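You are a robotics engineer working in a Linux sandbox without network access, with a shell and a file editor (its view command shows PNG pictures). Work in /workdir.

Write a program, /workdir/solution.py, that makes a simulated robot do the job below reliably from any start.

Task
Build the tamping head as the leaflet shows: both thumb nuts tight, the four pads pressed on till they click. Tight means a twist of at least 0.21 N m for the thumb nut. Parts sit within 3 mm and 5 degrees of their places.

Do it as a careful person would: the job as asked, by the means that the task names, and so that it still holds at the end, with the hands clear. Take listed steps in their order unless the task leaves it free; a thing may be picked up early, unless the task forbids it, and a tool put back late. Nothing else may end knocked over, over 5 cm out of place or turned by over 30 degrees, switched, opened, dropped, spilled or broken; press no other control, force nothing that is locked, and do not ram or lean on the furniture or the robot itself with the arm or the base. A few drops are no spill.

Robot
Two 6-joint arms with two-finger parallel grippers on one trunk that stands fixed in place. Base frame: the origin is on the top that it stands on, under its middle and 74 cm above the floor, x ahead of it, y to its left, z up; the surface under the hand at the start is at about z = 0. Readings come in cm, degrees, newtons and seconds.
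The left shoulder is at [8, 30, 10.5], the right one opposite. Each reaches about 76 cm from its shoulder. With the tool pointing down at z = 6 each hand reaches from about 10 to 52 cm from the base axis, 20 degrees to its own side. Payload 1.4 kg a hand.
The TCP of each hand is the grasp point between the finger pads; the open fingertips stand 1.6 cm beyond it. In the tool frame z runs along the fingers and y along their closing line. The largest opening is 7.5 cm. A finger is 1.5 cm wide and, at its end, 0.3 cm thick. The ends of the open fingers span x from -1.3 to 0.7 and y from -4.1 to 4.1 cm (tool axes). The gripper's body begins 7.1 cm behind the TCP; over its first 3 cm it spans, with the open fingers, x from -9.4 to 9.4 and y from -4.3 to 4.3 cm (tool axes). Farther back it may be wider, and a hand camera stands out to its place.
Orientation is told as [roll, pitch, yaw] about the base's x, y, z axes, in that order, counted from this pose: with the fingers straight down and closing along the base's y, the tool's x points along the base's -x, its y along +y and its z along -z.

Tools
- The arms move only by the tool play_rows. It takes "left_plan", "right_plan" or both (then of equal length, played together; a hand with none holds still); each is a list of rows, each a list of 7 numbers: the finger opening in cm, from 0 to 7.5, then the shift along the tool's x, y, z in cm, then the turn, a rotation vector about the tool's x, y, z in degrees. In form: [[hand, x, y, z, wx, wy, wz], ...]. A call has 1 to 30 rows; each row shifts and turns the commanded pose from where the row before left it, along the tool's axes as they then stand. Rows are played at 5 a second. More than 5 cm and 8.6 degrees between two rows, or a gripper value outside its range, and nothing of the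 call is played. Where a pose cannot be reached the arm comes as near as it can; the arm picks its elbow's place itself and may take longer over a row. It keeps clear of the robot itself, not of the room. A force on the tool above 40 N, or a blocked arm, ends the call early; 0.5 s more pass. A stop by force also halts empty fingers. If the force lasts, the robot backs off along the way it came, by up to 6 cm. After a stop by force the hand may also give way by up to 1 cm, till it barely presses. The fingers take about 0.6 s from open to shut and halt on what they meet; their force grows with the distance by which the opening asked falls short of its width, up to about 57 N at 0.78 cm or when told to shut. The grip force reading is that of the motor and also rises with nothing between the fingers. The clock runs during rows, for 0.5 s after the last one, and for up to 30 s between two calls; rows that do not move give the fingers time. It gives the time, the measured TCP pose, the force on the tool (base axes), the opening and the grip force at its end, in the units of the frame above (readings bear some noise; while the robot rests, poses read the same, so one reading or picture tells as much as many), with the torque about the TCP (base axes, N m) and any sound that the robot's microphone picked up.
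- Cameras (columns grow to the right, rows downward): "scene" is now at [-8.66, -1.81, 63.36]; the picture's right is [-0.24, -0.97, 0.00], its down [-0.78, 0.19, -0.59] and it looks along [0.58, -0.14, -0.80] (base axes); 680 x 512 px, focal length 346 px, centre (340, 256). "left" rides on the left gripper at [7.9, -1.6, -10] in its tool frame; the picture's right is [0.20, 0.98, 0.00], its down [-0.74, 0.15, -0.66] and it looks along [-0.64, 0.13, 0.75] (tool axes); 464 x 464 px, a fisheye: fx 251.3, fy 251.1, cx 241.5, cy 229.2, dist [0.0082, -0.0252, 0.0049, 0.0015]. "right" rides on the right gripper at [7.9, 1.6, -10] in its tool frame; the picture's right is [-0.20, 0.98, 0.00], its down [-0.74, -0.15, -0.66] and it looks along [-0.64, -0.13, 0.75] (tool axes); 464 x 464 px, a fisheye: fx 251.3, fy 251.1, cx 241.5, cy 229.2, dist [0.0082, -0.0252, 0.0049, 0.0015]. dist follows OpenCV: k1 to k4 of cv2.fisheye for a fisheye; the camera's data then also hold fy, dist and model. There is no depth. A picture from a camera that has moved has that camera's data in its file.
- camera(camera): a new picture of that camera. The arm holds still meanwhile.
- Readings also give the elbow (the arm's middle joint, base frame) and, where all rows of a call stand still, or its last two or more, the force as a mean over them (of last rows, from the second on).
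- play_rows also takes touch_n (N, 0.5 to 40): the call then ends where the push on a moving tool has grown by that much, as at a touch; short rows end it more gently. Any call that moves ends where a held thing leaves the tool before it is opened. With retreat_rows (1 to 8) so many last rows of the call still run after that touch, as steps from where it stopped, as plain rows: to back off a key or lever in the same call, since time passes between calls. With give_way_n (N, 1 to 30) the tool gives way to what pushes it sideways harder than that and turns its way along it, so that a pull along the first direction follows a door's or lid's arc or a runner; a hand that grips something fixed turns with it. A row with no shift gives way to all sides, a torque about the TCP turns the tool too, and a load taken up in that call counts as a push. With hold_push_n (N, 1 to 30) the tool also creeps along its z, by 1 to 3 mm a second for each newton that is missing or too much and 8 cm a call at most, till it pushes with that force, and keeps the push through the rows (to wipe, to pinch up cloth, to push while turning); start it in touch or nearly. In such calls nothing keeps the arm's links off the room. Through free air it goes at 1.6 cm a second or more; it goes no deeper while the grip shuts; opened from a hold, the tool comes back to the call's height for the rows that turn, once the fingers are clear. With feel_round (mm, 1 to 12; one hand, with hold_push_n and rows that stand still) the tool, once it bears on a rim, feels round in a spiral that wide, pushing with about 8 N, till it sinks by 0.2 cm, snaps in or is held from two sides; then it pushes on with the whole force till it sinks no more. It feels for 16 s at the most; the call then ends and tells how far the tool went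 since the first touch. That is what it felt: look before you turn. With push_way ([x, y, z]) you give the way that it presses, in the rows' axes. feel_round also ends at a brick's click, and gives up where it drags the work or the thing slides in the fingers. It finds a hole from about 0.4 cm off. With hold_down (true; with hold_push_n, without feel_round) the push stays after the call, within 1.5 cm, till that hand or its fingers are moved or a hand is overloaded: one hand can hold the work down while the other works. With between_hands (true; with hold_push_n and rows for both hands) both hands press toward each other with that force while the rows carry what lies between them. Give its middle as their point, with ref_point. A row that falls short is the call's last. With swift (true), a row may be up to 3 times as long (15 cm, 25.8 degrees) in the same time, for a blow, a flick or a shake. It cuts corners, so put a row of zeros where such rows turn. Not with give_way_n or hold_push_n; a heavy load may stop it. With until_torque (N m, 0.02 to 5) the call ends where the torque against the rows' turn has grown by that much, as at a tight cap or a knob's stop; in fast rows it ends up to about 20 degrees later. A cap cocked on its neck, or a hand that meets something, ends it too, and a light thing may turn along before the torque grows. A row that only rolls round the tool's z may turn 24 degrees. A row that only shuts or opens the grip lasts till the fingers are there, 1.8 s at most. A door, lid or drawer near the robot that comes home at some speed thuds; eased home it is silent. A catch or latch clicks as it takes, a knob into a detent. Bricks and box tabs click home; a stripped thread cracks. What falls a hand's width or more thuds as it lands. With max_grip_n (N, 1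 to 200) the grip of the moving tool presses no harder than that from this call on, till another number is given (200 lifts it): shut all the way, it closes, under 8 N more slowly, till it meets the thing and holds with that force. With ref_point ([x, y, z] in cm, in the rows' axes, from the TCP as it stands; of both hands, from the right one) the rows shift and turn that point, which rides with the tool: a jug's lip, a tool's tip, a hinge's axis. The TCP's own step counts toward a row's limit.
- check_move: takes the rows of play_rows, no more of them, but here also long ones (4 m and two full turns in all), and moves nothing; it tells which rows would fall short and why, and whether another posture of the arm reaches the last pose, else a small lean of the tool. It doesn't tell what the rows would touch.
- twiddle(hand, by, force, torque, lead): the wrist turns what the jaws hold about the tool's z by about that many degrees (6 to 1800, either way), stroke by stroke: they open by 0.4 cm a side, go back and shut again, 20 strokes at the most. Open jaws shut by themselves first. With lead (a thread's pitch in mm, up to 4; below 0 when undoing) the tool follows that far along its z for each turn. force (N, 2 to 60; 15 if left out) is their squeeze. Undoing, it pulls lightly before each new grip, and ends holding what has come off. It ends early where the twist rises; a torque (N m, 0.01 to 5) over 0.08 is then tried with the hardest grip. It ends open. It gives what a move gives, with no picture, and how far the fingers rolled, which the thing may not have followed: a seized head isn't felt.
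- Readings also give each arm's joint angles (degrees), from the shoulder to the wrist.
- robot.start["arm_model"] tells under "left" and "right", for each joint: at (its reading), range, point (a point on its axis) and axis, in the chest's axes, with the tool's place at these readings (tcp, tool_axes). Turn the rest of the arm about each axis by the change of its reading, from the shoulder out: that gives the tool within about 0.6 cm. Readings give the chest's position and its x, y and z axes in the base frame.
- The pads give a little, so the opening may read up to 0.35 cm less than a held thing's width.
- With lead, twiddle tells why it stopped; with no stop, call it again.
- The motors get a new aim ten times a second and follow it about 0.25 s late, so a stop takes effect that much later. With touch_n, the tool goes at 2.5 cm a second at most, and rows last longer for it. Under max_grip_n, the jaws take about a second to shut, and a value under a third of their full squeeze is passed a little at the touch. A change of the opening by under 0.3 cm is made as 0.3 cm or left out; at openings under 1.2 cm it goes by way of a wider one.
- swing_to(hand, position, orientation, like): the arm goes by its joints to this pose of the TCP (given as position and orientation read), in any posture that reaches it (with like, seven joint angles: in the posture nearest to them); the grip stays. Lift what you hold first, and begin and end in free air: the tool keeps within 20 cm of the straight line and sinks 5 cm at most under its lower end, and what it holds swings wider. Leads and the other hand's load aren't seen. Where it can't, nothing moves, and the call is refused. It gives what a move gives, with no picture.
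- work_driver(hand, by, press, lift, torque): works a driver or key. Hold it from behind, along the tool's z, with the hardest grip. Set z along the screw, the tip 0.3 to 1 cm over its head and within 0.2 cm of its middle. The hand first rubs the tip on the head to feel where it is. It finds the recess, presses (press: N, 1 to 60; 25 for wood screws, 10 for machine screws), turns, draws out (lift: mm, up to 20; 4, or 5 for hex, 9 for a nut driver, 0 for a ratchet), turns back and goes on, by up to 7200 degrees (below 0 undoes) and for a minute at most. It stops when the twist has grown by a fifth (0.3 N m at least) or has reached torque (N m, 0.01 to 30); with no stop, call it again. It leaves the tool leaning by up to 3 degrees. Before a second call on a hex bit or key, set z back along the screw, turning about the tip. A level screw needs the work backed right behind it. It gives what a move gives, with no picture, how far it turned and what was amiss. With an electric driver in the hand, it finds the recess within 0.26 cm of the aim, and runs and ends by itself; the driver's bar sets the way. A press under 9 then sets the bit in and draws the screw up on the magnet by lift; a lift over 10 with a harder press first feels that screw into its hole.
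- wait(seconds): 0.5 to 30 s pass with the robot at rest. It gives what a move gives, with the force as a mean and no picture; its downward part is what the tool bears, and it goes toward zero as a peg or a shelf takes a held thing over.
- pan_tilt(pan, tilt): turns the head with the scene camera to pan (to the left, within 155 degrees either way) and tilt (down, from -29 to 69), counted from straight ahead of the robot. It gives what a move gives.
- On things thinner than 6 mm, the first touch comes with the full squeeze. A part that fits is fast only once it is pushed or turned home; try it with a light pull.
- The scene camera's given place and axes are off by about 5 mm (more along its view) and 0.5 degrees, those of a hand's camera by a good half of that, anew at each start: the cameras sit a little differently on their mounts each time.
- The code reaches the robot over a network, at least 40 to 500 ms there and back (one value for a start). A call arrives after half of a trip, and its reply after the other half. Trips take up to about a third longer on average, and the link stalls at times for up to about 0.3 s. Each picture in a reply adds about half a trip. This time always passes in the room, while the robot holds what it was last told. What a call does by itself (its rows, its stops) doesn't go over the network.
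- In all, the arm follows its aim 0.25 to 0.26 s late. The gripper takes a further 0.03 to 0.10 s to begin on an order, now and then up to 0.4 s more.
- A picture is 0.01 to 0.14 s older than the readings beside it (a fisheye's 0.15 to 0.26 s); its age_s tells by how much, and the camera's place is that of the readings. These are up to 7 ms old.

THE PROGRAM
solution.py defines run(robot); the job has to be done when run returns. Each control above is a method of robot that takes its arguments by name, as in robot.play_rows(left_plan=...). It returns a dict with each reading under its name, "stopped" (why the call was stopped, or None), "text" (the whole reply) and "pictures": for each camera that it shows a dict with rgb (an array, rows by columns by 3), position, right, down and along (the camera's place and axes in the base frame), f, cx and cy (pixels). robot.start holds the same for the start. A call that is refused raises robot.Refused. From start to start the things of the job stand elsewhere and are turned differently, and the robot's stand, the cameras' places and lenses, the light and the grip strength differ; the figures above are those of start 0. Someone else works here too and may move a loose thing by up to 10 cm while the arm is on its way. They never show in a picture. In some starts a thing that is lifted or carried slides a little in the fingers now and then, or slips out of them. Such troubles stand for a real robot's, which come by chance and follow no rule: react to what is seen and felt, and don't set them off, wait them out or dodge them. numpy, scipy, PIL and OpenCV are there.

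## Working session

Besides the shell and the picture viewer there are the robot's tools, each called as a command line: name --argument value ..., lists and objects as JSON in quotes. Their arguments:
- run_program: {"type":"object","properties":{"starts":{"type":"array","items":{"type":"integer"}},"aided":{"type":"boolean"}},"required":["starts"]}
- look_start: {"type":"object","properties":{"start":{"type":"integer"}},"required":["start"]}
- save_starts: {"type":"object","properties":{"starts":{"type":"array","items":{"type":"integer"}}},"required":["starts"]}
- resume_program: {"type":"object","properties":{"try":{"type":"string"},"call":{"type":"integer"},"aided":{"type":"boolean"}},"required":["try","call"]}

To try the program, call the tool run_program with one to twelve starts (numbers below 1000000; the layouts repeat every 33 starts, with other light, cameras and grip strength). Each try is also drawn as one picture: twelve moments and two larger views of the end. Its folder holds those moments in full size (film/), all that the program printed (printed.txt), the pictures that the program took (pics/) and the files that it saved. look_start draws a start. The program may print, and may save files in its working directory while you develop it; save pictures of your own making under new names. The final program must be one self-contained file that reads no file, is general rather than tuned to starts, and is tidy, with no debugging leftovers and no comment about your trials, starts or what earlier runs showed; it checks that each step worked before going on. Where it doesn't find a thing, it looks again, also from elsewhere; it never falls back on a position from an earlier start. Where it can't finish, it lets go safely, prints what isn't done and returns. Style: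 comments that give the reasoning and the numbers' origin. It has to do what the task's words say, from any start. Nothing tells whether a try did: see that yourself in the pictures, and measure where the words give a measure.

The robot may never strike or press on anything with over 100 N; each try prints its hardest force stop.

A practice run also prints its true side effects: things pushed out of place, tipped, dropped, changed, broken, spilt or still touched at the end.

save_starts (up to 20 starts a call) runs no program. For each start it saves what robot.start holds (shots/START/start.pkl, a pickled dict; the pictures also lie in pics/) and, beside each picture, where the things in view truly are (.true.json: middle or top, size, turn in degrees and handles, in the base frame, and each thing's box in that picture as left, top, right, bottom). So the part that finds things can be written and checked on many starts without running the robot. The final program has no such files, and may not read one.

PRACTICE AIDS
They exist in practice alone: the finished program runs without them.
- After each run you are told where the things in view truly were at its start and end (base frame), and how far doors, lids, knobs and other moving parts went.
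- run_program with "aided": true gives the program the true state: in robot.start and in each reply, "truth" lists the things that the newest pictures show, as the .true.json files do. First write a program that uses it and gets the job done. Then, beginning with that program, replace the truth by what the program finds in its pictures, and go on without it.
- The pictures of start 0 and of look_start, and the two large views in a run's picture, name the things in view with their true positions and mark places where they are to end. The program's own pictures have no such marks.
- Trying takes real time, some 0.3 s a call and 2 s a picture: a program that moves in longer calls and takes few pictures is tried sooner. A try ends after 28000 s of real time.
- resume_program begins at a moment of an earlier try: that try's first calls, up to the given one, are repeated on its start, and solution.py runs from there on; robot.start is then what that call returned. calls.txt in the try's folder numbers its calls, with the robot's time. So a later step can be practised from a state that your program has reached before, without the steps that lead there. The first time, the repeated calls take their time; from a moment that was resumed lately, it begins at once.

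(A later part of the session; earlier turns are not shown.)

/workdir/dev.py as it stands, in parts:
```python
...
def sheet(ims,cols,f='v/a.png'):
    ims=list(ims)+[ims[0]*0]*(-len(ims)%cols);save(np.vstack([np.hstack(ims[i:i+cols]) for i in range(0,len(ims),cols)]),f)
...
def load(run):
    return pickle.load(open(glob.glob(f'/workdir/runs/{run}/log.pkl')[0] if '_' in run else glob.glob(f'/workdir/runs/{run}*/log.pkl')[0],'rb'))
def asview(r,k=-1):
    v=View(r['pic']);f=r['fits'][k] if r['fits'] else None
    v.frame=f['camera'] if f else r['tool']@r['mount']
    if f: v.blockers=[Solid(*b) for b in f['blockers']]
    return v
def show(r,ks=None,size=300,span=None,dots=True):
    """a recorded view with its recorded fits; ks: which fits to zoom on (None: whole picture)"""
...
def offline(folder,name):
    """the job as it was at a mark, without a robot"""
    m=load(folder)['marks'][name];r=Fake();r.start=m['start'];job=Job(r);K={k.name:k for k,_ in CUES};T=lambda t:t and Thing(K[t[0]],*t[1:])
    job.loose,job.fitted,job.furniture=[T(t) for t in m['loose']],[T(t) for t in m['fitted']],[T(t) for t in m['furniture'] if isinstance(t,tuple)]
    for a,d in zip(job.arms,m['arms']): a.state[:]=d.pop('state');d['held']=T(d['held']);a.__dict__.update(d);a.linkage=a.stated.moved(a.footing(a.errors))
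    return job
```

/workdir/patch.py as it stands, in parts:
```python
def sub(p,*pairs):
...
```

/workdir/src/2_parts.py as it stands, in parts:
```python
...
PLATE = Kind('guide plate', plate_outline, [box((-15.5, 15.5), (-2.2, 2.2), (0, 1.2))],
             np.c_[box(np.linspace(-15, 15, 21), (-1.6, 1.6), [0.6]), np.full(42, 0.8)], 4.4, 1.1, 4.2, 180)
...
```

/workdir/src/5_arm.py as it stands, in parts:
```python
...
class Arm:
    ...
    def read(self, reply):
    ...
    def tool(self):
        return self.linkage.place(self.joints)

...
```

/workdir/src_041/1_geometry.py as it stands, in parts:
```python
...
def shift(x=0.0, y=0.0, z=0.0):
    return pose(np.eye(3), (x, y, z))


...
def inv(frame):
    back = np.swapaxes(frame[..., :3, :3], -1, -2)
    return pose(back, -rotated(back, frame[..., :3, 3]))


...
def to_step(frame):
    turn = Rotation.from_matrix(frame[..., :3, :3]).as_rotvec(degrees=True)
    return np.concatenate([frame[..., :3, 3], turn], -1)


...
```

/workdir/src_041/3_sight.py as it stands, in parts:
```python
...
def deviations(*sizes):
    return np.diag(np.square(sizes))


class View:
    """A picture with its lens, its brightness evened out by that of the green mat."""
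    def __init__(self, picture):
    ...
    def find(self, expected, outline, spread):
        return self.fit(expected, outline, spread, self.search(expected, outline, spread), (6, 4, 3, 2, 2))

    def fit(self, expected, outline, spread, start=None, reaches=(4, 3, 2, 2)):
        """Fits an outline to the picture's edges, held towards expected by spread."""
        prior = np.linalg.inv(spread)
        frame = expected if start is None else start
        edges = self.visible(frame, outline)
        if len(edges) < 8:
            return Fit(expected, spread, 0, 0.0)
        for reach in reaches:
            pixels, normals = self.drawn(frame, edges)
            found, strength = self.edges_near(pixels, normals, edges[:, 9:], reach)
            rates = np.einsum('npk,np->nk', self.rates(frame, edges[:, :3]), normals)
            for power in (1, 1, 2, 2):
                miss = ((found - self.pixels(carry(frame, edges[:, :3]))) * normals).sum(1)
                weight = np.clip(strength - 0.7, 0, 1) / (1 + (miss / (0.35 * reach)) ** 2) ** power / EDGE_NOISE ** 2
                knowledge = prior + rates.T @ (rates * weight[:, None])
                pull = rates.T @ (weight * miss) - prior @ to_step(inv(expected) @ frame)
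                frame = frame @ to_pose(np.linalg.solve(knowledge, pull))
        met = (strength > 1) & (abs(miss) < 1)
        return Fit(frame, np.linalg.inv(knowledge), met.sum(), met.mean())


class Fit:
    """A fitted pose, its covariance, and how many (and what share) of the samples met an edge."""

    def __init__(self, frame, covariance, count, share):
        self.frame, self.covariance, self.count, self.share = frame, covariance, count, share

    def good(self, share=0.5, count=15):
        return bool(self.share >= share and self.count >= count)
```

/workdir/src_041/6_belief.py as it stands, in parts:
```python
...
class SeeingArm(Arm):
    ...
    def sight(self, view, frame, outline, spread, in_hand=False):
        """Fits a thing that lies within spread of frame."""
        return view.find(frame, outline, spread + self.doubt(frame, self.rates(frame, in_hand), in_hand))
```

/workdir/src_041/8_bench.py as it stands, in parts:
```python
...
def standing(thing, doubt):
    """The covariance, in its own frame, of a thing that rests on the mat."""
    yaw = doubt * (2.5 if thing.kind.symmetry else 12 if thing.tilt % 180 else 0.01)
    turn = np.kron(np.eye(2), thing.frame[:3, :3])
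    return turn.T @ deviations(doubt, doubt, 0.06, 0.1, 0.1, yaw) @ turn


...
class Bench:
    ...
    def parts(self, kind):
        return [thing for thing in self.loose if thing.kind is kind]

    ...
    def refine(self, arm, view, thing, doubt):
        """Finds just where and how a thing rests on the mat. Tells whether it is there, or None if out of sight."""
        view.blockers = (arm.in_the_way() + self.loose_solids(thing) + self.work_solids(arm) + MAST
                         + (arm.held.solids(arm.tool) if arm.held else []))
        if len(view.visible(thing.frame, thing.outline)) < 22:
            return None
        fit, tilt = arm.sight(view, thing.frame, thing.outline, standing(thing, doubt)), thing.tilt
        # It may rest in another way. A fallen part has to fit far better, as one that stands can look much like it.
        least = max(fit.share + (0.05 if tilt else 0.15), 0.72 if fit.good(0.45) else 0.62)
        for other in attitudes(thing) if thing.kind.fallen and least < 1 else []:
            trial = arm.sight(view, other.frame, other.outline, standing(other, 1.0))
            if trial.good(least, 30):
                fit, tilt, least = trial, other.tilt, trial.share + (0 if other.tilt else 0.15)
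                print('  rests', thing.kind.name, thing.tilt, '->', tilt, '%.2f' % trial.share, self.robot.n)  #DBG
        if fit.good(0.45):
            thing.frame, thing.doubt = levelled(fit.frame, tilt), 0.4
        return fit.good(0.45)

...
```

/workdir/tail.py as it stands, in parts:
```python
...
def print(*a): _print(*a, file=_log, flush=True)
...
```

View /workdir/runs/042_start14/film.png

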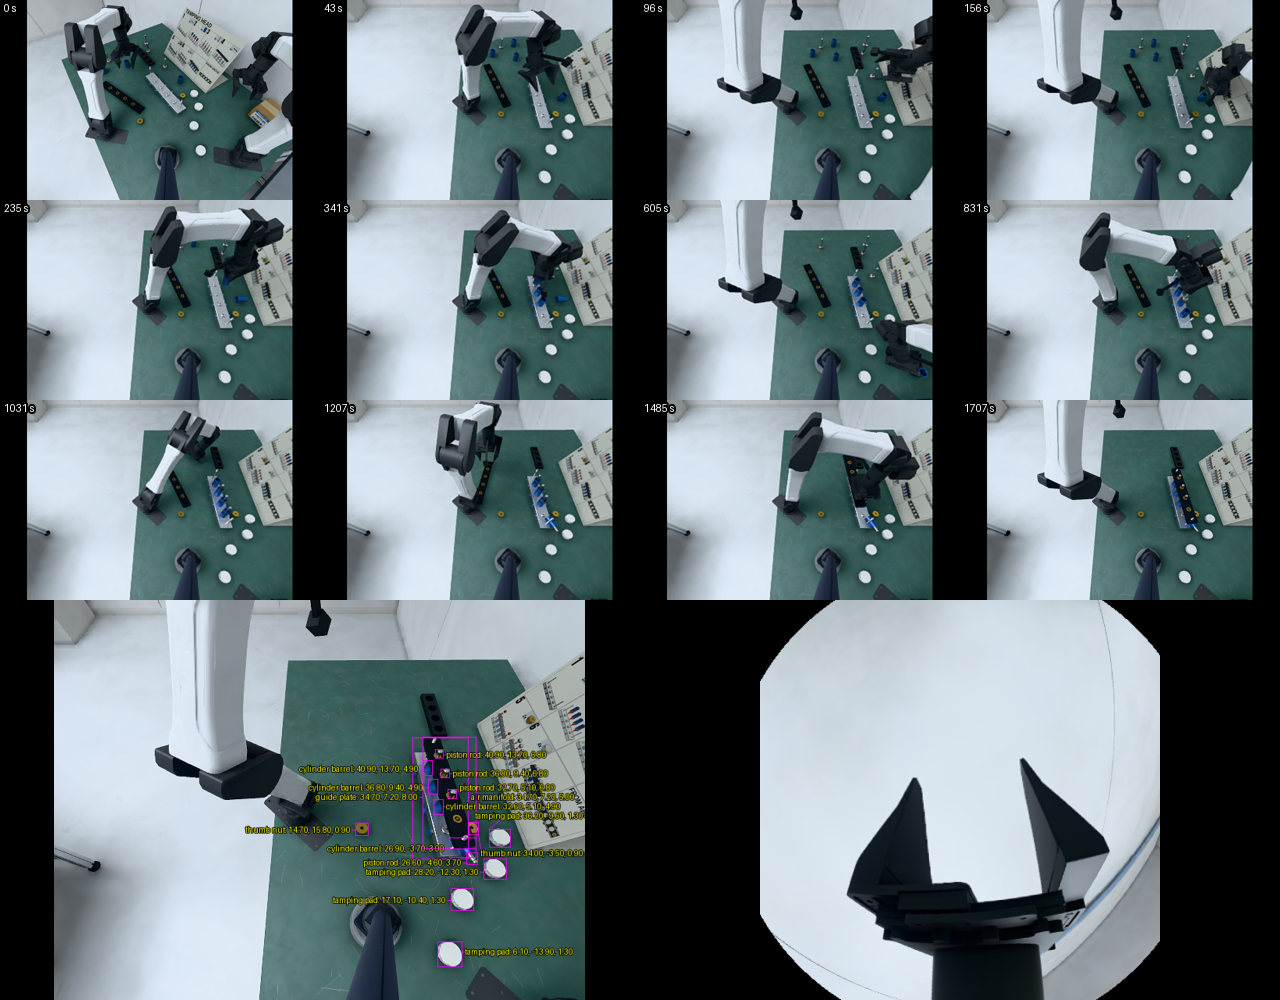

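```bash
cd /workdir && grep -n "def plate_outline" -A16 src/2_parts.py | cut -c1-160; cat > t.py <<'E'
from dev import *
L=load('041_start14')
V=[v for v in L['views'] if 460<=v['n']<=476]
ims=[]
for v in V:
    ks=[i for i,f in enumerate(v['fits']) if f['name']=='plate_outline']
    print(v['n'],[(to_step(v['fits'][i]['frame'])[[0,1,5]],round(v['fits'][i]['share'],2),v['fits'][i]['count']) for i in ks])
    v2=dict(v,fits=[v['fits'][i] for i in ks[-1:]]);ims.append(show(v2,None,400))
sheet(ims[:4],4)
for n in (463,465):
    if n in L['truth']: print([t for t in (L['truth'][n] if isinstance(L['truth'][n],list) else L['truth'][n]['things']) if t['name']=='guide plate'])
E
python t.py | cut -c1-300; sed -n 1,112p src/3b_spot.py | sed -n 40,112p
```

```text
106:def plate_outline(eye):
107-    top, foot = rectangle(15.5, 2.2, 1.2, DARK), rectangle(15.5, 2.2, 0.0, DARK)
108-    bushes = [ring(radius, 1.2, sign * LIGHT, x, 20) for x in PORTS for radius, sign in ((0.97, 1), (0.62, -1))]
109-    return np.vstack([far(top, eye), near(foot, eye)] + bushes)
110-
111-
112-def nut_outline(eye):
113-    return np.vstack([silhouette(1.48, 0.7, 1.7, BRASS, eye), ring(0.4, 1.7, -BRASS, count=16)])
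114-
115-
116-def pad_outline(eye):
117-    """From above its rim shows; from close beside it, the two grooves round it and the hub under it."""
118-    slope = np.degrees(np.arctan2(eye[2] - 1.8, length(eye[:2]) - 2.1))
119-    edges = [near(ring(2.1, 1.18, LIGHT + UNGREEN), eye)]
120-    hub = [flanks(1.15, 0, 1.1, 2 * UNGREEN, eye, 0.15)]
121-    if slope > 10:
122-        edges.append(far(ring(2.1, 2.5, LIGHT + UNGREEN), eye))
460 [(array([27.41, 31.08, 62.62]), np.float64(0.06), np.int64(17))]
463 [(array([27.38, 31.06, 62.67]), np.float64(0.06), np.int64(19)), (array([35.16, 39.26, 62.71]), np.float64(0.66), np.int64(176))]
465 [(array([35.1 , 39.31, 62.81]), np.float64(0.6), np.int64(182))]
468 [(array([35.06, 39.36, 62.83]), np.float64(0.6), np.int64(184))]
470 [(array([35.16, 39.32, 62.78]), np.float64(0.59), np.int64(179))]
476 [(array([34.99, 39.34, 62.91]), np.float64(0.67), np.int64(173))]
[{'name': 'guide plate', 'centre': [32.3, 33.7, 0.6], 'size': [31.0, 4.4, 1.2], 'yaw': 63.0, 'tilt': 0, 'foot_top_z': [0.0, 1.2]}]
[{'name': 'guide plate', 'centre': [32.3, 33.7, 0.6], 'size': [31.0, 4.4, 1.2], 'yaw': 63.0, 'tilt': 0, 'foot_top_z': [0.0, 1.2]}]

def sides(half_x, y, z):
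    return box(np.arange(-half_x, half_x + 0.01, CELL), (-y, y), [z])


# What tells a thing at a tilt: a hue, level points around its site, and the share of them that has that hue.
# The mat all round tells the parts from their drawings on the leaflet and from the robot.
CUES = {
    (LEAFLET, 0): [('paper', patch(20, 0, 1, 0.5), 0.9), ('paper', patch(20, 0, 12, 6.6), 0.6),
                   ('paper', patch(20, 0, 22, 12.5), 0.6), ('print', patch(19, 4, 8, 4.3), 0.12),
                   ('mat', patch(21, 0, 0, -1), 0.75), ('mat', ends(22.5, 1.5, 1) + Y, 0.7)],
    (CARTON, 0): [('card', patch(7.5, 5, 8), 0.9)],
    (MANIFOLD, 0): [('light', patch(15, 2.5, DECK), 0.9), ('mat', sides(15, 5, 1.5), 0.7), ('mat', ends(17, 2, 1.5), 0.6)],
    (PLATE, 0): [('black', sides(15, 1.5, 1.2), 0.9), ('mat', sides(15, 3.5, 0.6), 0.8), ('mat', ends(16.5, 1.5, 0.6), 0.7),
                 ('brass', np.vstack([disc(1.05, 1.2, 0.6) + (x, 0, 0) for x in PORTS]), 0.3)],
    (HOLDER, 0): [('black', patch(9, 1.5, 1.6), 0.9), ('mat', sides(9, 3.5, 0.8), 0.8), ('mat', ends(10.5, 1.5, 0.8), 0.8)],
    (PAD, 0): [('white', disc(1.8, 2.5), 0.95), ('mat', disc(3.4, 1.8, 2.8), 0.75)],
    (BARREL, 0): [('blue', disc(1.5, 0.7), 0.7), ('blue', disc(1.5, 4.5), 0.7), ('mat', disc(3.1, 0, 2.5), 0.55),
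                  ('mat', disc(3.1, 5, 2.5), 0.4)],
    (NUT, 0): [('brass', disc(1.3, 1.6, 0.4), 0.8), ('mat', disc(2.8, 1.2, 2.2), 0.75)],
    (ROD, 0): [('red', disc(1.5, 0.7, 0.9), 0.2), ('light', disc(1.1, 1.5), 0.45), ('mat', disc(2.8, 0.8, 2.2), 0.7),
               ('light', disc(0.6, 7.5), 0.4)],
    (BARREL, 90): [('blue', patch(2, 1, 2), 0.8), ('mat', sides(2, 3.5, 1.6), 0.7), ('mat', ends(4.5, 1, 1.6), 0.6)],
    (ROD, 96): [('red', patch(0, 1, 1.6) - 3 * X, 0.5), ('light', patch(2.5, 0, 0.9) + X, 0.75),
                ('mat', sides(2.5, 2, 0.8) + X, 0.75)],
}


def spot(view, kinds, middle, reach):
    """Things of these kinds within reach of a place, each with a score of up to about 1, the best first."""
    steps = np.arange(-reach, reach, CELL)
    grid = np.stack(np.meshgrid(middle[0] + steps, middle[1] + steps, 0, indexing='ij'), -1)[:, :, 0]
    shades, found = hues(view.image), []
    rows, columns = view.image.shape[:2]
    coarse = np.stack(np.meshgrid(np.arange(1.5, columns, 4), np.arange(1.5, rows, 4)), -1)
    covered = hidden(view.blockers, view.eye, view.on_level(coarse.reshape(-1, 2), 0)).reshape(coarse.shape[:2])
    covered = cv2.resize(covered.astype(np.uint8), (columns, rows), interpolation=cv2.INTER_NEAREST) > 0
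    for hue, shade in shades.items():  # what is hidden may well be mat, and counts half for the rest
        shade[covered] = 1 if hue == 'mat' else shade[covered] / 2

    def from_above(hue, z):
        pixels = view.pixels(grid + (0, 0, z)).astype(np.float32)
        return cv2.remap(shades[hue], pixels[..., 0], pixels[..., 1], cv2.INTER_LINEAR)

    for (kind, tilt), cues in CUES.items():
        if kind not in kinds:
            continue
        maps = [from_above(hue, points[0, 2]) for hue, points, _ in cues]
        yaws = np.arange(0, 360, 10) if tilt else np.arange(0, max(kind.symmetry, 1), 4)
        # An upright part may look like a fallen one, and is the likelier.
        scores = np.full((len(yaws), len(steps), len(steps)), 0.65 if tilt else 1, np.float32)
        for score, yaw in zip(scores, yaws):
            for shade, (_, points, share) in zip(maps, cues):
                cells = np.round(points @ turns(Z, yaw).T / CELL).astype(int)[:, :2]
                half = abs(cells).max(0)
                kernel = np.zeros(2 * half + 1, np.float32)
                np.add.at(kernel, tuple((cells + half).T), 1 / len(cells) / share)
                met = cv2.filter2D(shade, -1, kernel, borderType=cv2.BORDER_CONSTANT)
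                score *= np.interp(met, (0.4, 1, 1.5), (0, 1, 1.05))
        best = scores.max(0)
        for i, j in np.argwhere((best > 0.3) & (best == cv2.dilate(best, np.ones((9, 9))))):
            found.append((best[i, j], Thing(kind, kind.resting(tilt, yaws[scores[:, i, j].argmax()], grid[i, j]))))
    # A fitted part looks like one on the mat behind it.
    found = [(score, thing) for score, thing in found
             if thing.kind.symmetry or not hidden(view.blockers, view.eye, [thing.site + thing.kind.top * Z], 0)]
    return sorted(found, key=lambda entry: -entry[0])


def clash(one, other):
    """Whether two things stand in each other's place."""
    if one.kind is other.kind and length(one.site - other.site) < 3.5:  # parts stand 5 cm apart or more
        return True
    return any(solid.distance(b.site + Z / 2) < 1 for a, b in ((one, other), (other, one)) for solid in a.solids())
```

View /workdir/v/a.png

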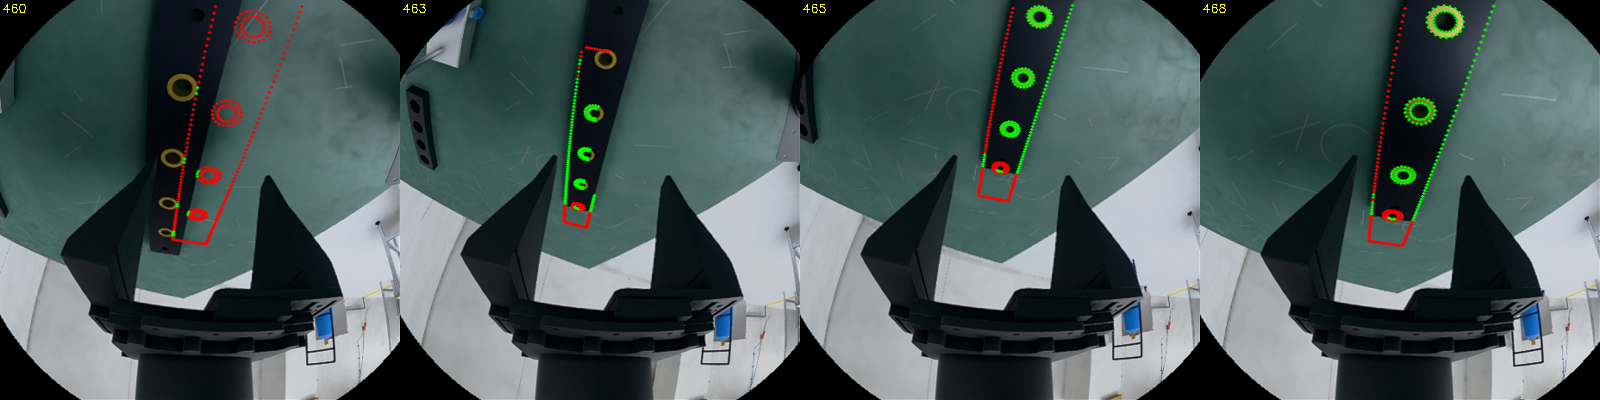

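```bash
cd /workdir && cat > t.py <<'E'
from dev import *
merit=lambda f:f.count*(2-1/max(f.share,.01)) if f.count else -999
res=[]
for p in sorted(glob.glob('runs/039_*/log.pkl')+glob.glob('runs/04[01]_*/log.pkl')):
    L=pickle.load(open(p,'rb'));k=0
    for r in L['views']:
        if r['held'] and r['held'][0]=='guide plate': continue
        for i,f in enumerate(r['fits']):
            if f['name']=='plate_outline' and f['share']>=.45 and f['frame'][2,3]<2:
                v=asview(r,i);sp=deviations(.3,.3,.15,.3,.3,1)
                m=[merit(v.find(f['frame']@shift(x),plate_outline,sp)) for x in (-6,6)]
                m0=f['count']*(2-1/f['share'])
                res.append((p[5:-8],r['n'],round(m0),round(max(m)),round(f['share'],2),int(f['count'])))
print(len(res));d=np.array([r[2]-r[3] for r in res]);print(np.percentile(d,[0,1,5,25,50,75]))
for r in res:
    if r[2]-r[3]<12: print(r)
E
timeout 560 python t.py | cut -c1-200 | head -70
```

```text
159
[-96.   -92.42  32.4   72.5   86.    94.  ]
('039_start51', 401, 16, 60, np.float64(0.53), 161)
('041_start14', 463, 86, 178, np.float64(0.66), 176)
('041_start14', 465, 59, 152, np.float64(0.6), 182)
('041_start14', 468, 63, 159, np.float64(0.6), 184)
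('041_start14', 470, 56, 148, np.float64(0.59), 179)
```

```bash
cd /workdir && cat > p1.py <<'E'
from patch import sub
sub('3_sight.py',
"return Fit(expected, spread, 0, 0.0)","return Fit(expected, spread, [])",
"return Fit(frame, np.linalg.inv(knowledge), met.sum(), met.mean())","return Fit(frame, np.linalg.inv(knowledge), met)",
("    def __init__(self, frame, covariance, count, share):","    def good("),
'''    def __init__(self, frame, covariance, met):
        self.frame, self.covariance, self.count = frame, covariance, sum(met)
        self.share = self.count / max(len(met), 1)
        self.surplus = 2 * self.count - len(met)  # over the samples that met none

''')
sub('8_bench.py',
"        # It may rest in another way.",
"""        if thing.kind is PLATE:  # its bushes repeat, so the outline may have caught on the wrong ones
            trials = [arm.sight(view, fit.frame @ shift(x), thing.outline, standing(thing, 0.3)) for x in (-6, 6)]
            fit = max([fit] + [trial for trial in trials if trial.good(0.45)], key=lambda trial: trial.surplus)
        # It may rest in another way.""")
E
python p1.py; grep -n "Fit(" src/*.py; cat > t.py <<'E'
from dev import *
L=load('041_start14')
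job=offline('041_start14','trouble463');arm=job.arms[0];job.robot.n=0
P=job.parts(PLATE)[0];f0=P.frame.copy()
for n in (463,465,468,470):
    r=[v for v in L['views'] if v['n']==n][0]
    rep=[c for c in L['calls'] if c[0]<n and c[1]!='camera'][-1][3];arm.read(rep);arm.command=arm.reading
    v=View(r['pic']);v.frame=arm.tool@arm.mount;P.frame=f0.copy()
    print(n,job.refine(arm,v,P,.4),to_step(P.frame)[[0,1,5]])
E
python t.py; sed -n 1,94p src/3_sight.py | grep -n "def visible" -A16
```

```text
src/3_sight.py:138:            return Fit(expected, spread, [])
src/3_sight.py:150:        return Fit(frame, np.linalg.inv(knowledge), met)
463 True [32.38 33.81 62.65]
465 True [32.34 34.01 62.9 ]
468 True [32.31 34.07 62.97]
470 True [32.4  34.05 62.92]
69:    def visible(self, frame, outline):
70-        edges = outline(carry(inv(frame), self.eye))
71-        return edges[self.shows(carry(frame, edges[:, :3]))]
72-
73-    def drawn(self, frame, edges):
74-        """The pixels of an outline's samples, and their outward normals in the picture."""
75-        pixels = self.pixels(carry(frame, edges[:, :3]))
76-        along = self.pixels(carry(frame, edges[:, :3] + 0.01 * edges[:, 3:6])) - pixels
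77-        out = self.pixels(carry(frame, edges[:, :3] + 0.01 * edges[:, 6:9])) - pixels
78-        normals = along[:, ::-1] * (1, -1) / (length(along)[:, None] + 1e-12)
79-        return pixels, normals * np.sign((normals * out).sum(1))[:, None]
80-
81-    def rates(self, frame, points):
82-        """How the pixels of points move with a step of their frame: points x 2 x 6."""
83-        pixels = self.pixels(carry(frame, points))
84-        return np.stack([(self.pixels(carry(frame @ to_pose(step), points)) - pixels) / 1e-3
85-                         for step in np.eye(6) * 1e-3], -1)
```

```bash
cd /workdir && cat src/1_geometry.py; sed -n 1,173p src/2_parts.py
```

```text
"""Builds the tamping head as its leaflet shows.

Order: four barrels onto the manifold's spigots, four piston rods into the barrels, the guide
plate over rods and studs, two thumb nuts tight, four pads pressed on.

The scene camera finds the parts roughly. Each arm then learns the errors of its readings by
looking at the manifold, and every grasp and every joining is aimed with the hand's camera, by
fitting the known outlines of the parts to the edges in the picture.

Units: cm, degrees, newtons. A pose is a 4 x 4 matrix. A part's own frame has its origin in the
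middle of its foot and z up; for the manifold and the plate, x runs along the length.
"""
import copy
import itertools

import cv2
import numpy as np
from scipy.spatial import ConvexHull
from scipy.spatial.transform import Rotation

X, Y, Z = np.eye(3)
DOWN = np.diag([-1.0, 1.0, -1.0])  # the tool's axes at orientation [0, 0, 0]


class Trouble(Exception):
    """A step did not work out."""


# ---------------------------------------------------------------------------- geometry

def pose(turn=(0, 0, 0), place=(0, 0, 0)):
    """A pose from a rotation vector in degrees, or poses from rotation matrices, and a position."""
    turn = np.asarray(turn, float)
    if turn.ndim == 1:
        turn = cv2.Rodrigues(np.radians(turn))[0]
    result = np.zeros(np.broadcast_shapes(turn.shape[:-2], np.shape(place)[:-1]) + (4, 4))
    result[..., :3, :3], result[..., :3, 3], result[..., 3, 3] = turn, place, 1
    return result


def shift(x=0.0, y=0.0, z=0.0):
    return pose(np.eye(3), (x, y, z))


def turns(axis, angles):
    """Rotation matrices about one axis."""
    skew, angles = np.cross(np.eye(3), axis), np.radians(angles)[..., None, None]
    return np.eye(3) + np.sin(angles) * skew + (1 - np.cos(angles)) * (skew @ skew)


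def rotated(turn, vectors):
    return np.einsum('...ij,...j->...i', turn, vectors)


def inv(frame):
    back = np.swapaxes(frame[..., :3, :3], -1, -2)
    return pose(back, -rotated(back, frame[..., :3, 3]))


def carry(frame, points):
    """Points given in a frame (or in each of many), expressed in that frame's parent."""
    origin = frame[:3, 3] if frame.ndim == 2 else frame[..., None, :3, 3]
    return np.asarray(points, float) @ np.swapaxes(frame[..., :3, :3], -1, -2) + origin


def to_pose(step):
    """A step is a shift and a rotation vector, six numbers."""
    return pose(step[3:], step[:3])


def to_step(frame):
    turn = Rotation.from_matrix(frame[..., :3, :3]).as_rotvec(degrees=True)
    return np.concatenate([frame[..., :3, 3], turn], -1)


def squared_up(axes):
    """The rotation nearest to three axes that were read with rounding."""
    return Rotation.from_matrix(np.transpose(axes)).as_matrix()


def turned_about(frame, turn, point):
    """The frame after a turn (base axes) about a point."""
    return pose(turn, point) @ shift(*-np.asarray(point)) @ frame


def heading(vector):
    return np.degrees(np.arctan2(vector[1], vector[0]))


def angle_about(axis, start, end):
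    """The turn about an axis that takes one direction to the side of another."""
    along = (start * axis).sum(-1) * (end * axis).sum(-1)
    return np.degrees(np.arctan2((np.cross(start, end) * axis).sum(-1), (start * end).sum(-1) - along))


def wrap(angle):
    return (angle + 180) % 360 - 180


def length(vectors):
    return np.linalg.norm(vectors, axis=-1)


def unit(vectors):
    return vectors / (length(vectors)[..., None] + 1e-12)


def circle(count):
    angle = np.arange(count) * 2 * np.pi / count
    return np.c_[np.cos(angle), np.sin(angle), np.zeros(count)]


def box(xs, ys, zs):
    return np.array(list(itertools.product(xs, ys, zs)), float)


def drum(radius, low, high, x=0.0):
    return np.vstack([circle(12) * radius * 1.02 + (x, 0, z) for z in (low, high)])


class Solid:
    """A convex body, for clearances and for what hides what in a picture."""

    def __init__(self, corners, planes=None):
        self.corners = np.asarray(corners, float)
        if planes is None:
            planes = np.unique(ConvexHull(self.corners).equations.round(5), axis=0)
        self.planes = planes

    def at(self, frame):
        return Solid(carry(frame, self.corners), self.planes @ inv(frame))

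    def distance(self, points):
        """Negative inside; beside a corner it errs on the small side."""
        return (points @ self.planes[:, :3].T + self.planes[:, 3]).max(-1)

    def hides(self, eye, points, margin):
        """Whether the body, grown by margin, lies between the eye and each point."""
        start = self.planes[:, :3] @ eye + self.planes[:, 3] - margin
        rate = (points - eye) @ self.planes[:, :3].T + 1e-12
        cut = -start / rate
        enter = np.where(rate < 0, cut, 0).max(1)
        leave = np.where(rate > 0, cut, 1).min(1)
        return np.maximum(enter, 0) < np.minimum(leave, 1)


def hidden(solids, eye, points, margin=0.1):
    result = np.zeros(len(points), bool)
    for solid in solids:
        result |= solid.hides(eye, points, margin)
    return result


# ---------------------------------------------------------------------------- the parts

# Sizes as measured on the parts.
PORTS = (-9.0, -3.0, 3.0, 9.0)  # spigots, and the plate's bushes, along the manifold
STUDS = (-13.8, 13.8)
DECK = 2.4  # the manifold's top face
SPIGOT_TOP = 3.05
STUD_TOP = 9.9
BARREL_TOP = DECK + 5.0
ROD_TOP = SPIGOT_TOP + 7.6
PLATE_TOP = BARREL_TOP + 1.2

# Colour weights on the balanced picture. Each is high on the inside of an edge, and scaled so
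# that a clear edge drops by 2 or more.
LIGHT = np.array([1, 0, 0]) / 25  # metal and white; the mat has little red
STEEL = np.array([0, 0, 1]) / 22  # the same, where it borders on orange
DARK = np.array([0, -1, 0]) / 15
BLUE = np.array([-0.6, -0.4, 1]) / 11
BRASS = np.array([0.6, 0.4, -1]) / 14
ORANGE = np.array([1, -0.6, -0.4]) / 14
UNGREEN = np.array([1, -1, 0]) / 14  # grey, which in the shade is no lighter than the mat

# An outline is a table of edge samples: point, tangent, outward direction, colour weight.


def straight(start, end, outward, colour, spacing=0.3):
    start, end = np.array(start, float), np.array(end, float)
    count = max(2, int(length(end - start) / spacing))
    points = start + np.outer((np.arange(count) + 0.5) / count, end - start)
    rest = np.r_[(end - start) / length(end - start), outward, colour]
    return np.c_[points, np.tile(rest, (count, 1))]


def ring(radius, z, colour, x=0.0, count=32):
    out = circle(count)
    return np.c_[out * radius + (x, 0, z), np.cross(Z, out), out, np.tile(colour, (count, 1))]


def near(edges, eye):
    return edges[((eye - edges[:, :3]) * edges[:, 6:9]).sum(1) > 0]


def far(edges, eye):
    return edges[((eye - edges[:, :3]) * edges[:, 6:9]).sum(1) <= 0]


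def flanks(radius, low, high, colour, eye, spacing=0.25):
    """The two sides of an upright cylinder as the eye sees them; none if it looks along them."""
    away = max(length(eye[:2]), 1e-6)
    if away < 1.5 * radius:
        return np.zeros((0, 12))
    towards, share = eye * (1, 1, 0) / away, radius / away
    sides = [towards * share + sign * np.sqrt(1 - share ** 2) * np.cross(Z, towards) for sign in (1, -1)]
    return np.vstack([straight(out * radius + low * Z, out * radius + high * Z, out, colour, spacing) for out in sides])


def stripe(radius, low, high, colour, eye):
    """Both edges of a stripe round an upright cylinder, where it faces the eye."""
    edges = [near(ring(radius, z, colour, count=24), eye / 2) for z in (low, high)]
    edges[0][:, 6:9], edges[1][:, 6:9] = -Z, Z
    return np.vstack(edges)


def silhouette(radius, low, high, colour, eye):
    top = (far if eye[2] > high else near)(ring(radius, high, colour), eye)
    foot = (near if eye[2] > low else far)(ring(radius, low, colour), eye)
    top[:, 8], foot[:, 8] = 1, -1
    return np.vstack([top, foot, flanks(radius, low, high, colour, eye)])


def rectangle(half_x, half_y, z, colour):
    return np.vstack(
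        [straight((-half_x, s * half_y, z), (half_x, s * half_y, z), s * Y, colour, 0.4) for s in (1, -1)]
        + [straight((s * half_x, -half_y, z), (s * half_x, half_y, z), s * X, colour, 0.25) for s in (1, -1)])


def manifold_outline(eye):
    holes = [ring(0.2, SPIGOT_TOP, -LIGHT, x, 10) for x in PORTS]
    tips = [ring(0.39, STUD_TOP, LIGHT, x, 12) for x in STUDS]
    return np.vstack([rectangle(15.5, 2.83, DECK, LIGHT)] + holes + tips)


def barrel_outline(eye):
    return silhouette(1.58, 0.0, 4.95, BLUE, eye)


def mouth_outline(eye):
    """Of a barrel on the manifold only the rim is true; the bright metal eats into its other edges."""
    return far(ring(1.6, 5.0, BLUE), eye)


def tip_outline(eye):
    """A piston rod's chamfered tip and the dark groove under it."""
    return np.vstack([near(ring(0.59, 7.45, LIGHT, count=20), eye), far(ring(0.48, 7.6, LIGHT, count=20), eye),
                      near(ring(0.59, 7.06, LIGHT, count=12), eye)])


def rod_outline(eye):
    piston = ring(1.21, 1.5, STEEL)
    shank = Solid(drum(0.6, 1.5, 7.6))  # it mirrors its surroundings and shows no edge of its own
    return np.vstack([piston[~shank.hides(eye, piston[:, :3], 0.05)], near(ring(1.26, 0.6, ORANGE), eye),
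                      tip_outline(eye)])


def plate_outline(eye):
    top, foot = rectangle(15.5, 2.2, 1.2, DARK), rectangle(15.5, 2.2, 0.0, DARK)
    bushes = [ring(radius, 1.2, sign * LIGHT, x, 20) for x in PORTS for radius, sign in ((0.97, 1), (0.62, -1))]
    return np.vstack([far(top, eye), near(foot, eye)] + bushes)


def nut_outline(eye):
    return np.vstack([silhouette(1.48, 0.7, 1.7, BRASS, eye), ring(0.4, 1.7, -BRASS, count=16)])


def pad_outline(eye):
    """From above its rim shows; from close beside it, the two grooves round it and the hub under it."""
    slope = np.degrees(np.arctan2(eye[2] - 1.8, length(eye[:2]) - 2.1))
    edges = [near(ring(2.1, 1.18, LIGHT + UNGREEN), eye)]
    hub = [flanks(1.15, 0, 1.1, 2 * UNGREEN, eye, 0.15)]
    if slope > 10:
        edges.append(far(ring(2.1, 2.5, LIGHT + UNGREEN), eye))
        hub.append(near(ring(1.15, 0, 2 * UNGREEN, count=20), eye))
    if slope > 15:
        edges.append(flanks(2.1, 1.18, 2.5, LIGHT + UNGREEN, eye))
    if slope < 40 and length(eye) < 20:
        edges += [stripe(2.1, z, z + 0.27, -1.5 * LIGHT, eye) for z in (1.42, 1.92)]
    else:
        edges.append(near(ring(2.1, 2.48, LIGHT), eye))
    if slope < 25:
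        edges += [table[~Solid(drum(2.1, 1.18, 2.5)).hides(eye, table[:, :3], 0)] for table in hub]
    return np.vstack(edges)


def holder_outline(eye):
    return np.vstack([far(rectangle(9.4, 2.2, 1.6, DARK), eye), near(rectangle(9.4, 2.2, 0.0, DARK), eye)])


def leaflet_outline(eye):
    """The front edge, and the sides as far up as the mat lies behind them."""
    return np.vstack([straight((-20, 0, 0), (20, 0, 0), -Y, LIGHT, 0.5)]
                     + [straight((s * 21, 0.7, 2), (s * 21, 5.5, 10), s * X, LIGHT, 0.5) for s in (1, -1)])


def turned_outline(pieces, eye, holes=()):
    """A round part from any side: the silhouette of its cylinders (radius, low, high, colour), and
    the holes in its ends (radius, z, colour)."""
    tables = [ring(*hole, count=16) for hole in holes if (eye[2] > hole[1]) == (hole[1] > 0)]
    for piece, other in zip(pieces, pieces[::-1]):
        edges = silhouette(*piece, eye)
        tables.append(edges[~Solid(drum(*other[:3])).hides(eye, 2 * edges[:, :3] - eye, 0)])
    return np.vstack(tables)


def fallen_rod_outline(eye):
    """The seal, and the bright middle of the shank, whose flanks mirror the mat."""
    return np.vstack([stripe(1.26, 0.55, 1.05, ORANGE, eye), flanks(0.45, 2.0, 7.3, LIGHT + UNGREEN, eye)])


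def fallen_nut_outline(eye):
    return turned_outline([(1.48, 0.7, 1.7, BRASS), (0.78, 0, 0.7, BRASS)], eye, [(0.4, z, -LIGHT) for z in (0, 1.7)])


def fallen_pad_outline(eye):
    pieces = [(2.1, 1.18, 2.5, LIGHT + UNGREEN), (1.15, 0, 1.18, LIGHT + UNGREEN)]
    edges = turned_outline(pieces, eye, [(0.6, 0, -LIGHT)])
    return np.vstack([edges, near(ring(2.1, 2.48, LIGHT), eye)]) if eye[2] > 2.5 + length(eye[:2]) / 2 else edges


def column(radius, heights):
    return [(0, 0, z, radius) for z in heights]
```

```bash
cd /workdir && sed -n 1,68p src/3_sight.py; sed -n 86,95p src/3_sight.py; sed -n 1,40p src/3b_spot.py; ./build.sh; awk 'length>120{print FILENAME": "FNR": "length}' solution.py | wc -l; python -m pyflakes solution.py 2>&1 | head
```

```text
# ---------------------------------------------------------------------------- pictures

MAT_GREEN = 94  # the mat's green in a well exposed picture
EDGE_NOISE = 0.9  # px; well above the scatter, as neighbouring samples share their errors


def deviations(*sizes):
    return np.diag(np.square(sizes))


class View:
    """A picture with its lens, its brightness evened out by that of the green mat."""

    def __init__(self, picture):
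        self.frame = pose(squared_up([picture['right'], picture['down'], picture['along']]), picture['position'])
        self.focal = np.array([picture['f'], picture.get('fy', picture['f'])])
        self.centre = np.array([picture['cx'], picture['cy']]) - 0.5
        self.fisheye = picture.get('dist')
        self.blockers = []  # solids in the base frame that may stand in the way
        image = np.asarray(picture['rgb'], np.float32)
        red, green, blue = cv2.split(cv2.blur(image, (5, 5)) + 1)
        mat = (green > red + 10) & (green > 1.12 * red) & (green > 0.95 * blue)
        self.image = image * float(np.clip(MAT_GREEN / np.median(green[mat]), 0.8, 1.35)) if mat.sum() > 500 else image

    def bend(self, angle):
        square, k = angle ** 2, self.fisheye
        return 1 + square * (k[0] + square * (k[1] + square * (k[2] + square * k[3])))

    def pixels(self, points):
        """Pixels of points in the base frame."""
        local = carry(inv(self.frame), points)
        if self.fisheye is None:
            return local[..., :2] / np.maximum(local[..., 2:], 1e-3) * self.focal + self.centre
        off = length(local[..., :2]) + 1e-9
        angle = np.arctan2(off, local[..., 2])
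        scale = angle * self.bend(np.minimum(angle, 1.3)) / off
        return local[..., :2] * scale[..., None] * self.focal + self.centre

    def on_level(self, pixels, z):
        """Where the rays of these pixels meet the height z (far away if they never do)."""
        flat = (np.asarray(pixels, float) - self.centre) / self.focal
        forward = np.ones(flat.shape[:-1])
        if self.fisheye is not None:
            angle = off = length(flat) + 1e-9
            for _ in range(6):
                angle = off / self.bend(angle)
            flat, forward = flat * (np.sin(angle) / off)[..., None], np.cos(angle)
        ray = np.concatenate([flat, forward[..., None]], -1) @ self.frame[:3, :3].T
        return self.eye + ray * (z - self.eye[2]) / np.minimum(ray[..., 2:], -1e-3)

    @property
    def eye(self):
        return self.frame[:3, 3]

    def shows(self, points, border=4):
        pixels = self.pixels(points)
        inside = ((pixels > border) & (pixels < np.array(self.image.shape[1::-1]) - border)).all(-1)
        if self.fisheye is not None:  # the lens's image circle ends 62 degrees off its axis
            inside &= length(pixels - self.centre) < 268 - border
        return inside & ~hidden(self.blockers, self.eye, points)

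    def colours(self, pixels):
        """Colours at an array of pixels (two or more leading axes); NaN outside the picture."""
        grid = np.asarray(pixels, np.float32).reshape(-1, pixels.shape[-2], 2)
        found = cv2.remap(self.image, grid[..., 0], grid[..., 1], cv2.INTER_LINEAR, borderValue=[np.nan] * 4)
        return found.reshape(pixels.shape[:-1] + (3,))


    def edges_near(self, pixels, normals, colours, reach):
        """For each sample the edge of its colour within reach: its pixel and its strength."""
        steps = np.arange(-reach - 1.5, reach + 1.51, 0.5)
        across = pixels[:, None] + steps[:, None] * normals[:, None]
        aside = (normals[:, ::-1] * (0.8, -0.8))[:, None]
        profile = sum(self.colours(across + k * aside) for k in (-1, 0, 1)) / 3
        change = np.nan_to_num(profile[:, :-4] - profile[:, 4:])
        drop = (change * colours[:, None]).sum(-1)
        steps, each = steps[2:-2], np.arange(len(pixels))


# ---------------------------------------------------------------------------- spotting things

CELL = 0.5  # cm; the grid of places that are tried


def hues(image):
    """How much each pixel is of each hue, from 0 to 1. The mat's sheen adds white that changes
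    with the way of looking, so the hues are told by differences between the channels."""
    red, green, blue = cv2.split(cv2.GaussianBlur(image, (0, 0), 0.6))

    def all_of(*margins):
        return np.clip(np.minimum.reduce(margins) / 8 + 0.5, 0, 1)

    return {'mat': all_of(green - red - 7, green - 1.08 * red, green - blue + 5, 165 - green),
            'blue': all_of(blue - green - 6, blue - red - 20, blue - 2 * red + 10),
            'brass': all_of(green - blue - 22, green - 1.4 * blue, red - green + 2, 1.45 * green - red),
            'red': all_of(red - green - 6, red - 1.15 * green),
            'light': all_of(red - 95, red - 0.86 * green, blue - 0.72 * red),
            'paper': all_of(red - 85, red - 0.92 * green, 1.6 * blue - red),
            'print': np.clip((cv2.blur(green, (9, 9)) - green) / 10, 0, 1),
            'white': all_of(red - 150, red - 0.9 * green, blue - 0.8 * red),
            'black': all_of(52 - green, 56 - blue, red + blue - 2 * green + 12),
            'card': all_of(red - 1.06 * green, red - blue - 25, red - 1.3 * blue)}


def patch(half_x, half_y, z, y=0.0):
    return box(np.arange(-half_x, half_x + 0.01, CELL), np.arange(-half_y, half_y + 0.01, CELL) + y, [z])


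def disc(radius, z, hole=0.0):
    points = patch(5, 5, z)
    return points[(length(points[:, :2]) <= radius) & (length(points[:, :2]) >= hole)]


def ends(x, half_y, z):
    return box((-x - CELL, -x, x, x + CELL), np.arange(-half_y, half_y + 0.01, CELL), [z])


10
python3.13: No module named pyflakes
```

```bash
cd /workdir && cat > lint.py <<'E'
import ast,re,collections,sys
s=open('solution.py').read();t=ast.parse(s)
names=collections.Counter(re.findall(r'[A-Za-z_]\w*',re.sub(r'""".*?"""|#.*','',s,flags=0)))
defs=set()
for n in ast.walk(t):
    if isinstance(n,(ast.FunctionDef,ast.ClassDef)): defs.add(n.name)
    if isinstance(n,ast.Name) and isinstance(n.ctx,ast.Store): defs.add(n.id)
    if isinstance(n,ast.Attribute) and isinstance(n.ctx,ast.Store): defs.add(n.attr)
    if isinstance(n,ast.arg): defs.add(n.arg)
print('once:',sorted(d for d in defs if names[d]<2))
for f in ast.walk(t):
    if isinstance(f,ast.FunctionDef):
        st={n.id for n in ast.walk(f) if isinstance(n,ast.Name) and isinstance(n.ctx,ast.Store)}|{a.arg for a in f.args.args}
        ld={n.id for n in ast.walk(f) if isinstance(n,ast.Name) and isinstance(n.ctx,ast.Load)}
        u=st-ld-{'_','self'}
        if u: print('unused in',f.name,u)
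import builtins
top={n.id for n in ast.walk(t) if isinstance(n,ast.Name) and isinstance(n.ctx,ast.Load)}
print('undefined:',top-defs-set(dir(builtins))-{'np','cv2','copy','itertools','ConvexHull','Rotation','trouble','refusal'})
for i,l in enumerate(s.split('\n'),1):
    if len(l)>120: print(i,len(l),l.strip())
print(len(s.split('\n')),'lines')
E
python lint.py
```

```text
once: ['turned_about']
unused in manifold_outline {'eye'}
unused in leaflet_outline {'eye'}
unused in press {'goal'}
undefined: set()
544 123 frame, strayed, reach = frame @ to_pose(root @ best), strayed + best, min(reach / 2, 3 * gauge) * (gauge > 1.5)
633 123 (MANIFOLD, 0): [('light', patch(15, 2.5, DECK), 0.9), ('mat', sides(15, 5, 1.5), 0.7), ('mat', ends(17, 2, 1.5), 0.6)],
634 124 (PLATE, 0): [('black', sides(15, 1.5, 1.2), 0.9), ('mat', sides(15, 3.5, 0.6), 0.8), ('mat', ends(16.5, 1.5, 0.6), 0.7),
636 124 (HOLDER, 0): [('black', patch(9, 1.5, 1.6), 0.9), ('mat', sides(9, 3.5, 0.8), 0.8), ('mat', ends(10.5, 1.5, 0.8), 0.8)],
1364 124 stops[1:-1] = np.clip(stops[1:-1], arm.linkage.low + (5, 15, 20, 5, 30, 6), arm.linkage.high - (5, 5, 25, 5, 30, 6))
1382 129 order = np.array(order, int)[(room(arm, joints[order], balls, solids, 8) >= ROOMY) & (arm.linkage.leeway(joints[order]) > 4)]
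1618 123 known = [thing for thing in self.loose if thing not in gone] + self.furniture + [Thing(MANIFOLD, arm.manifold)]
1666 121 LEAN_COST = np.where((LEANS < -30) | (LEANS > 40), np.inf, ((LEANS - 10) / 20) ** 2)  # the camera sees a seat best at 10
1786 125 tips = (shift(0, -4.3, 1.1) @ spins(NUT) @ pose(turns(Y, -LEANS) @ DOWN)[:, None] @ shift(*-PINCH)).reshape(-1, 4, 4)
1917 127 spread[:3, :3] = 0.04 ** 2 * closing + slide ** 2 * (sway ** 2 * (np.eye(3) - closing) + (1 - sway ** 2) * falling)
2336 lines
```

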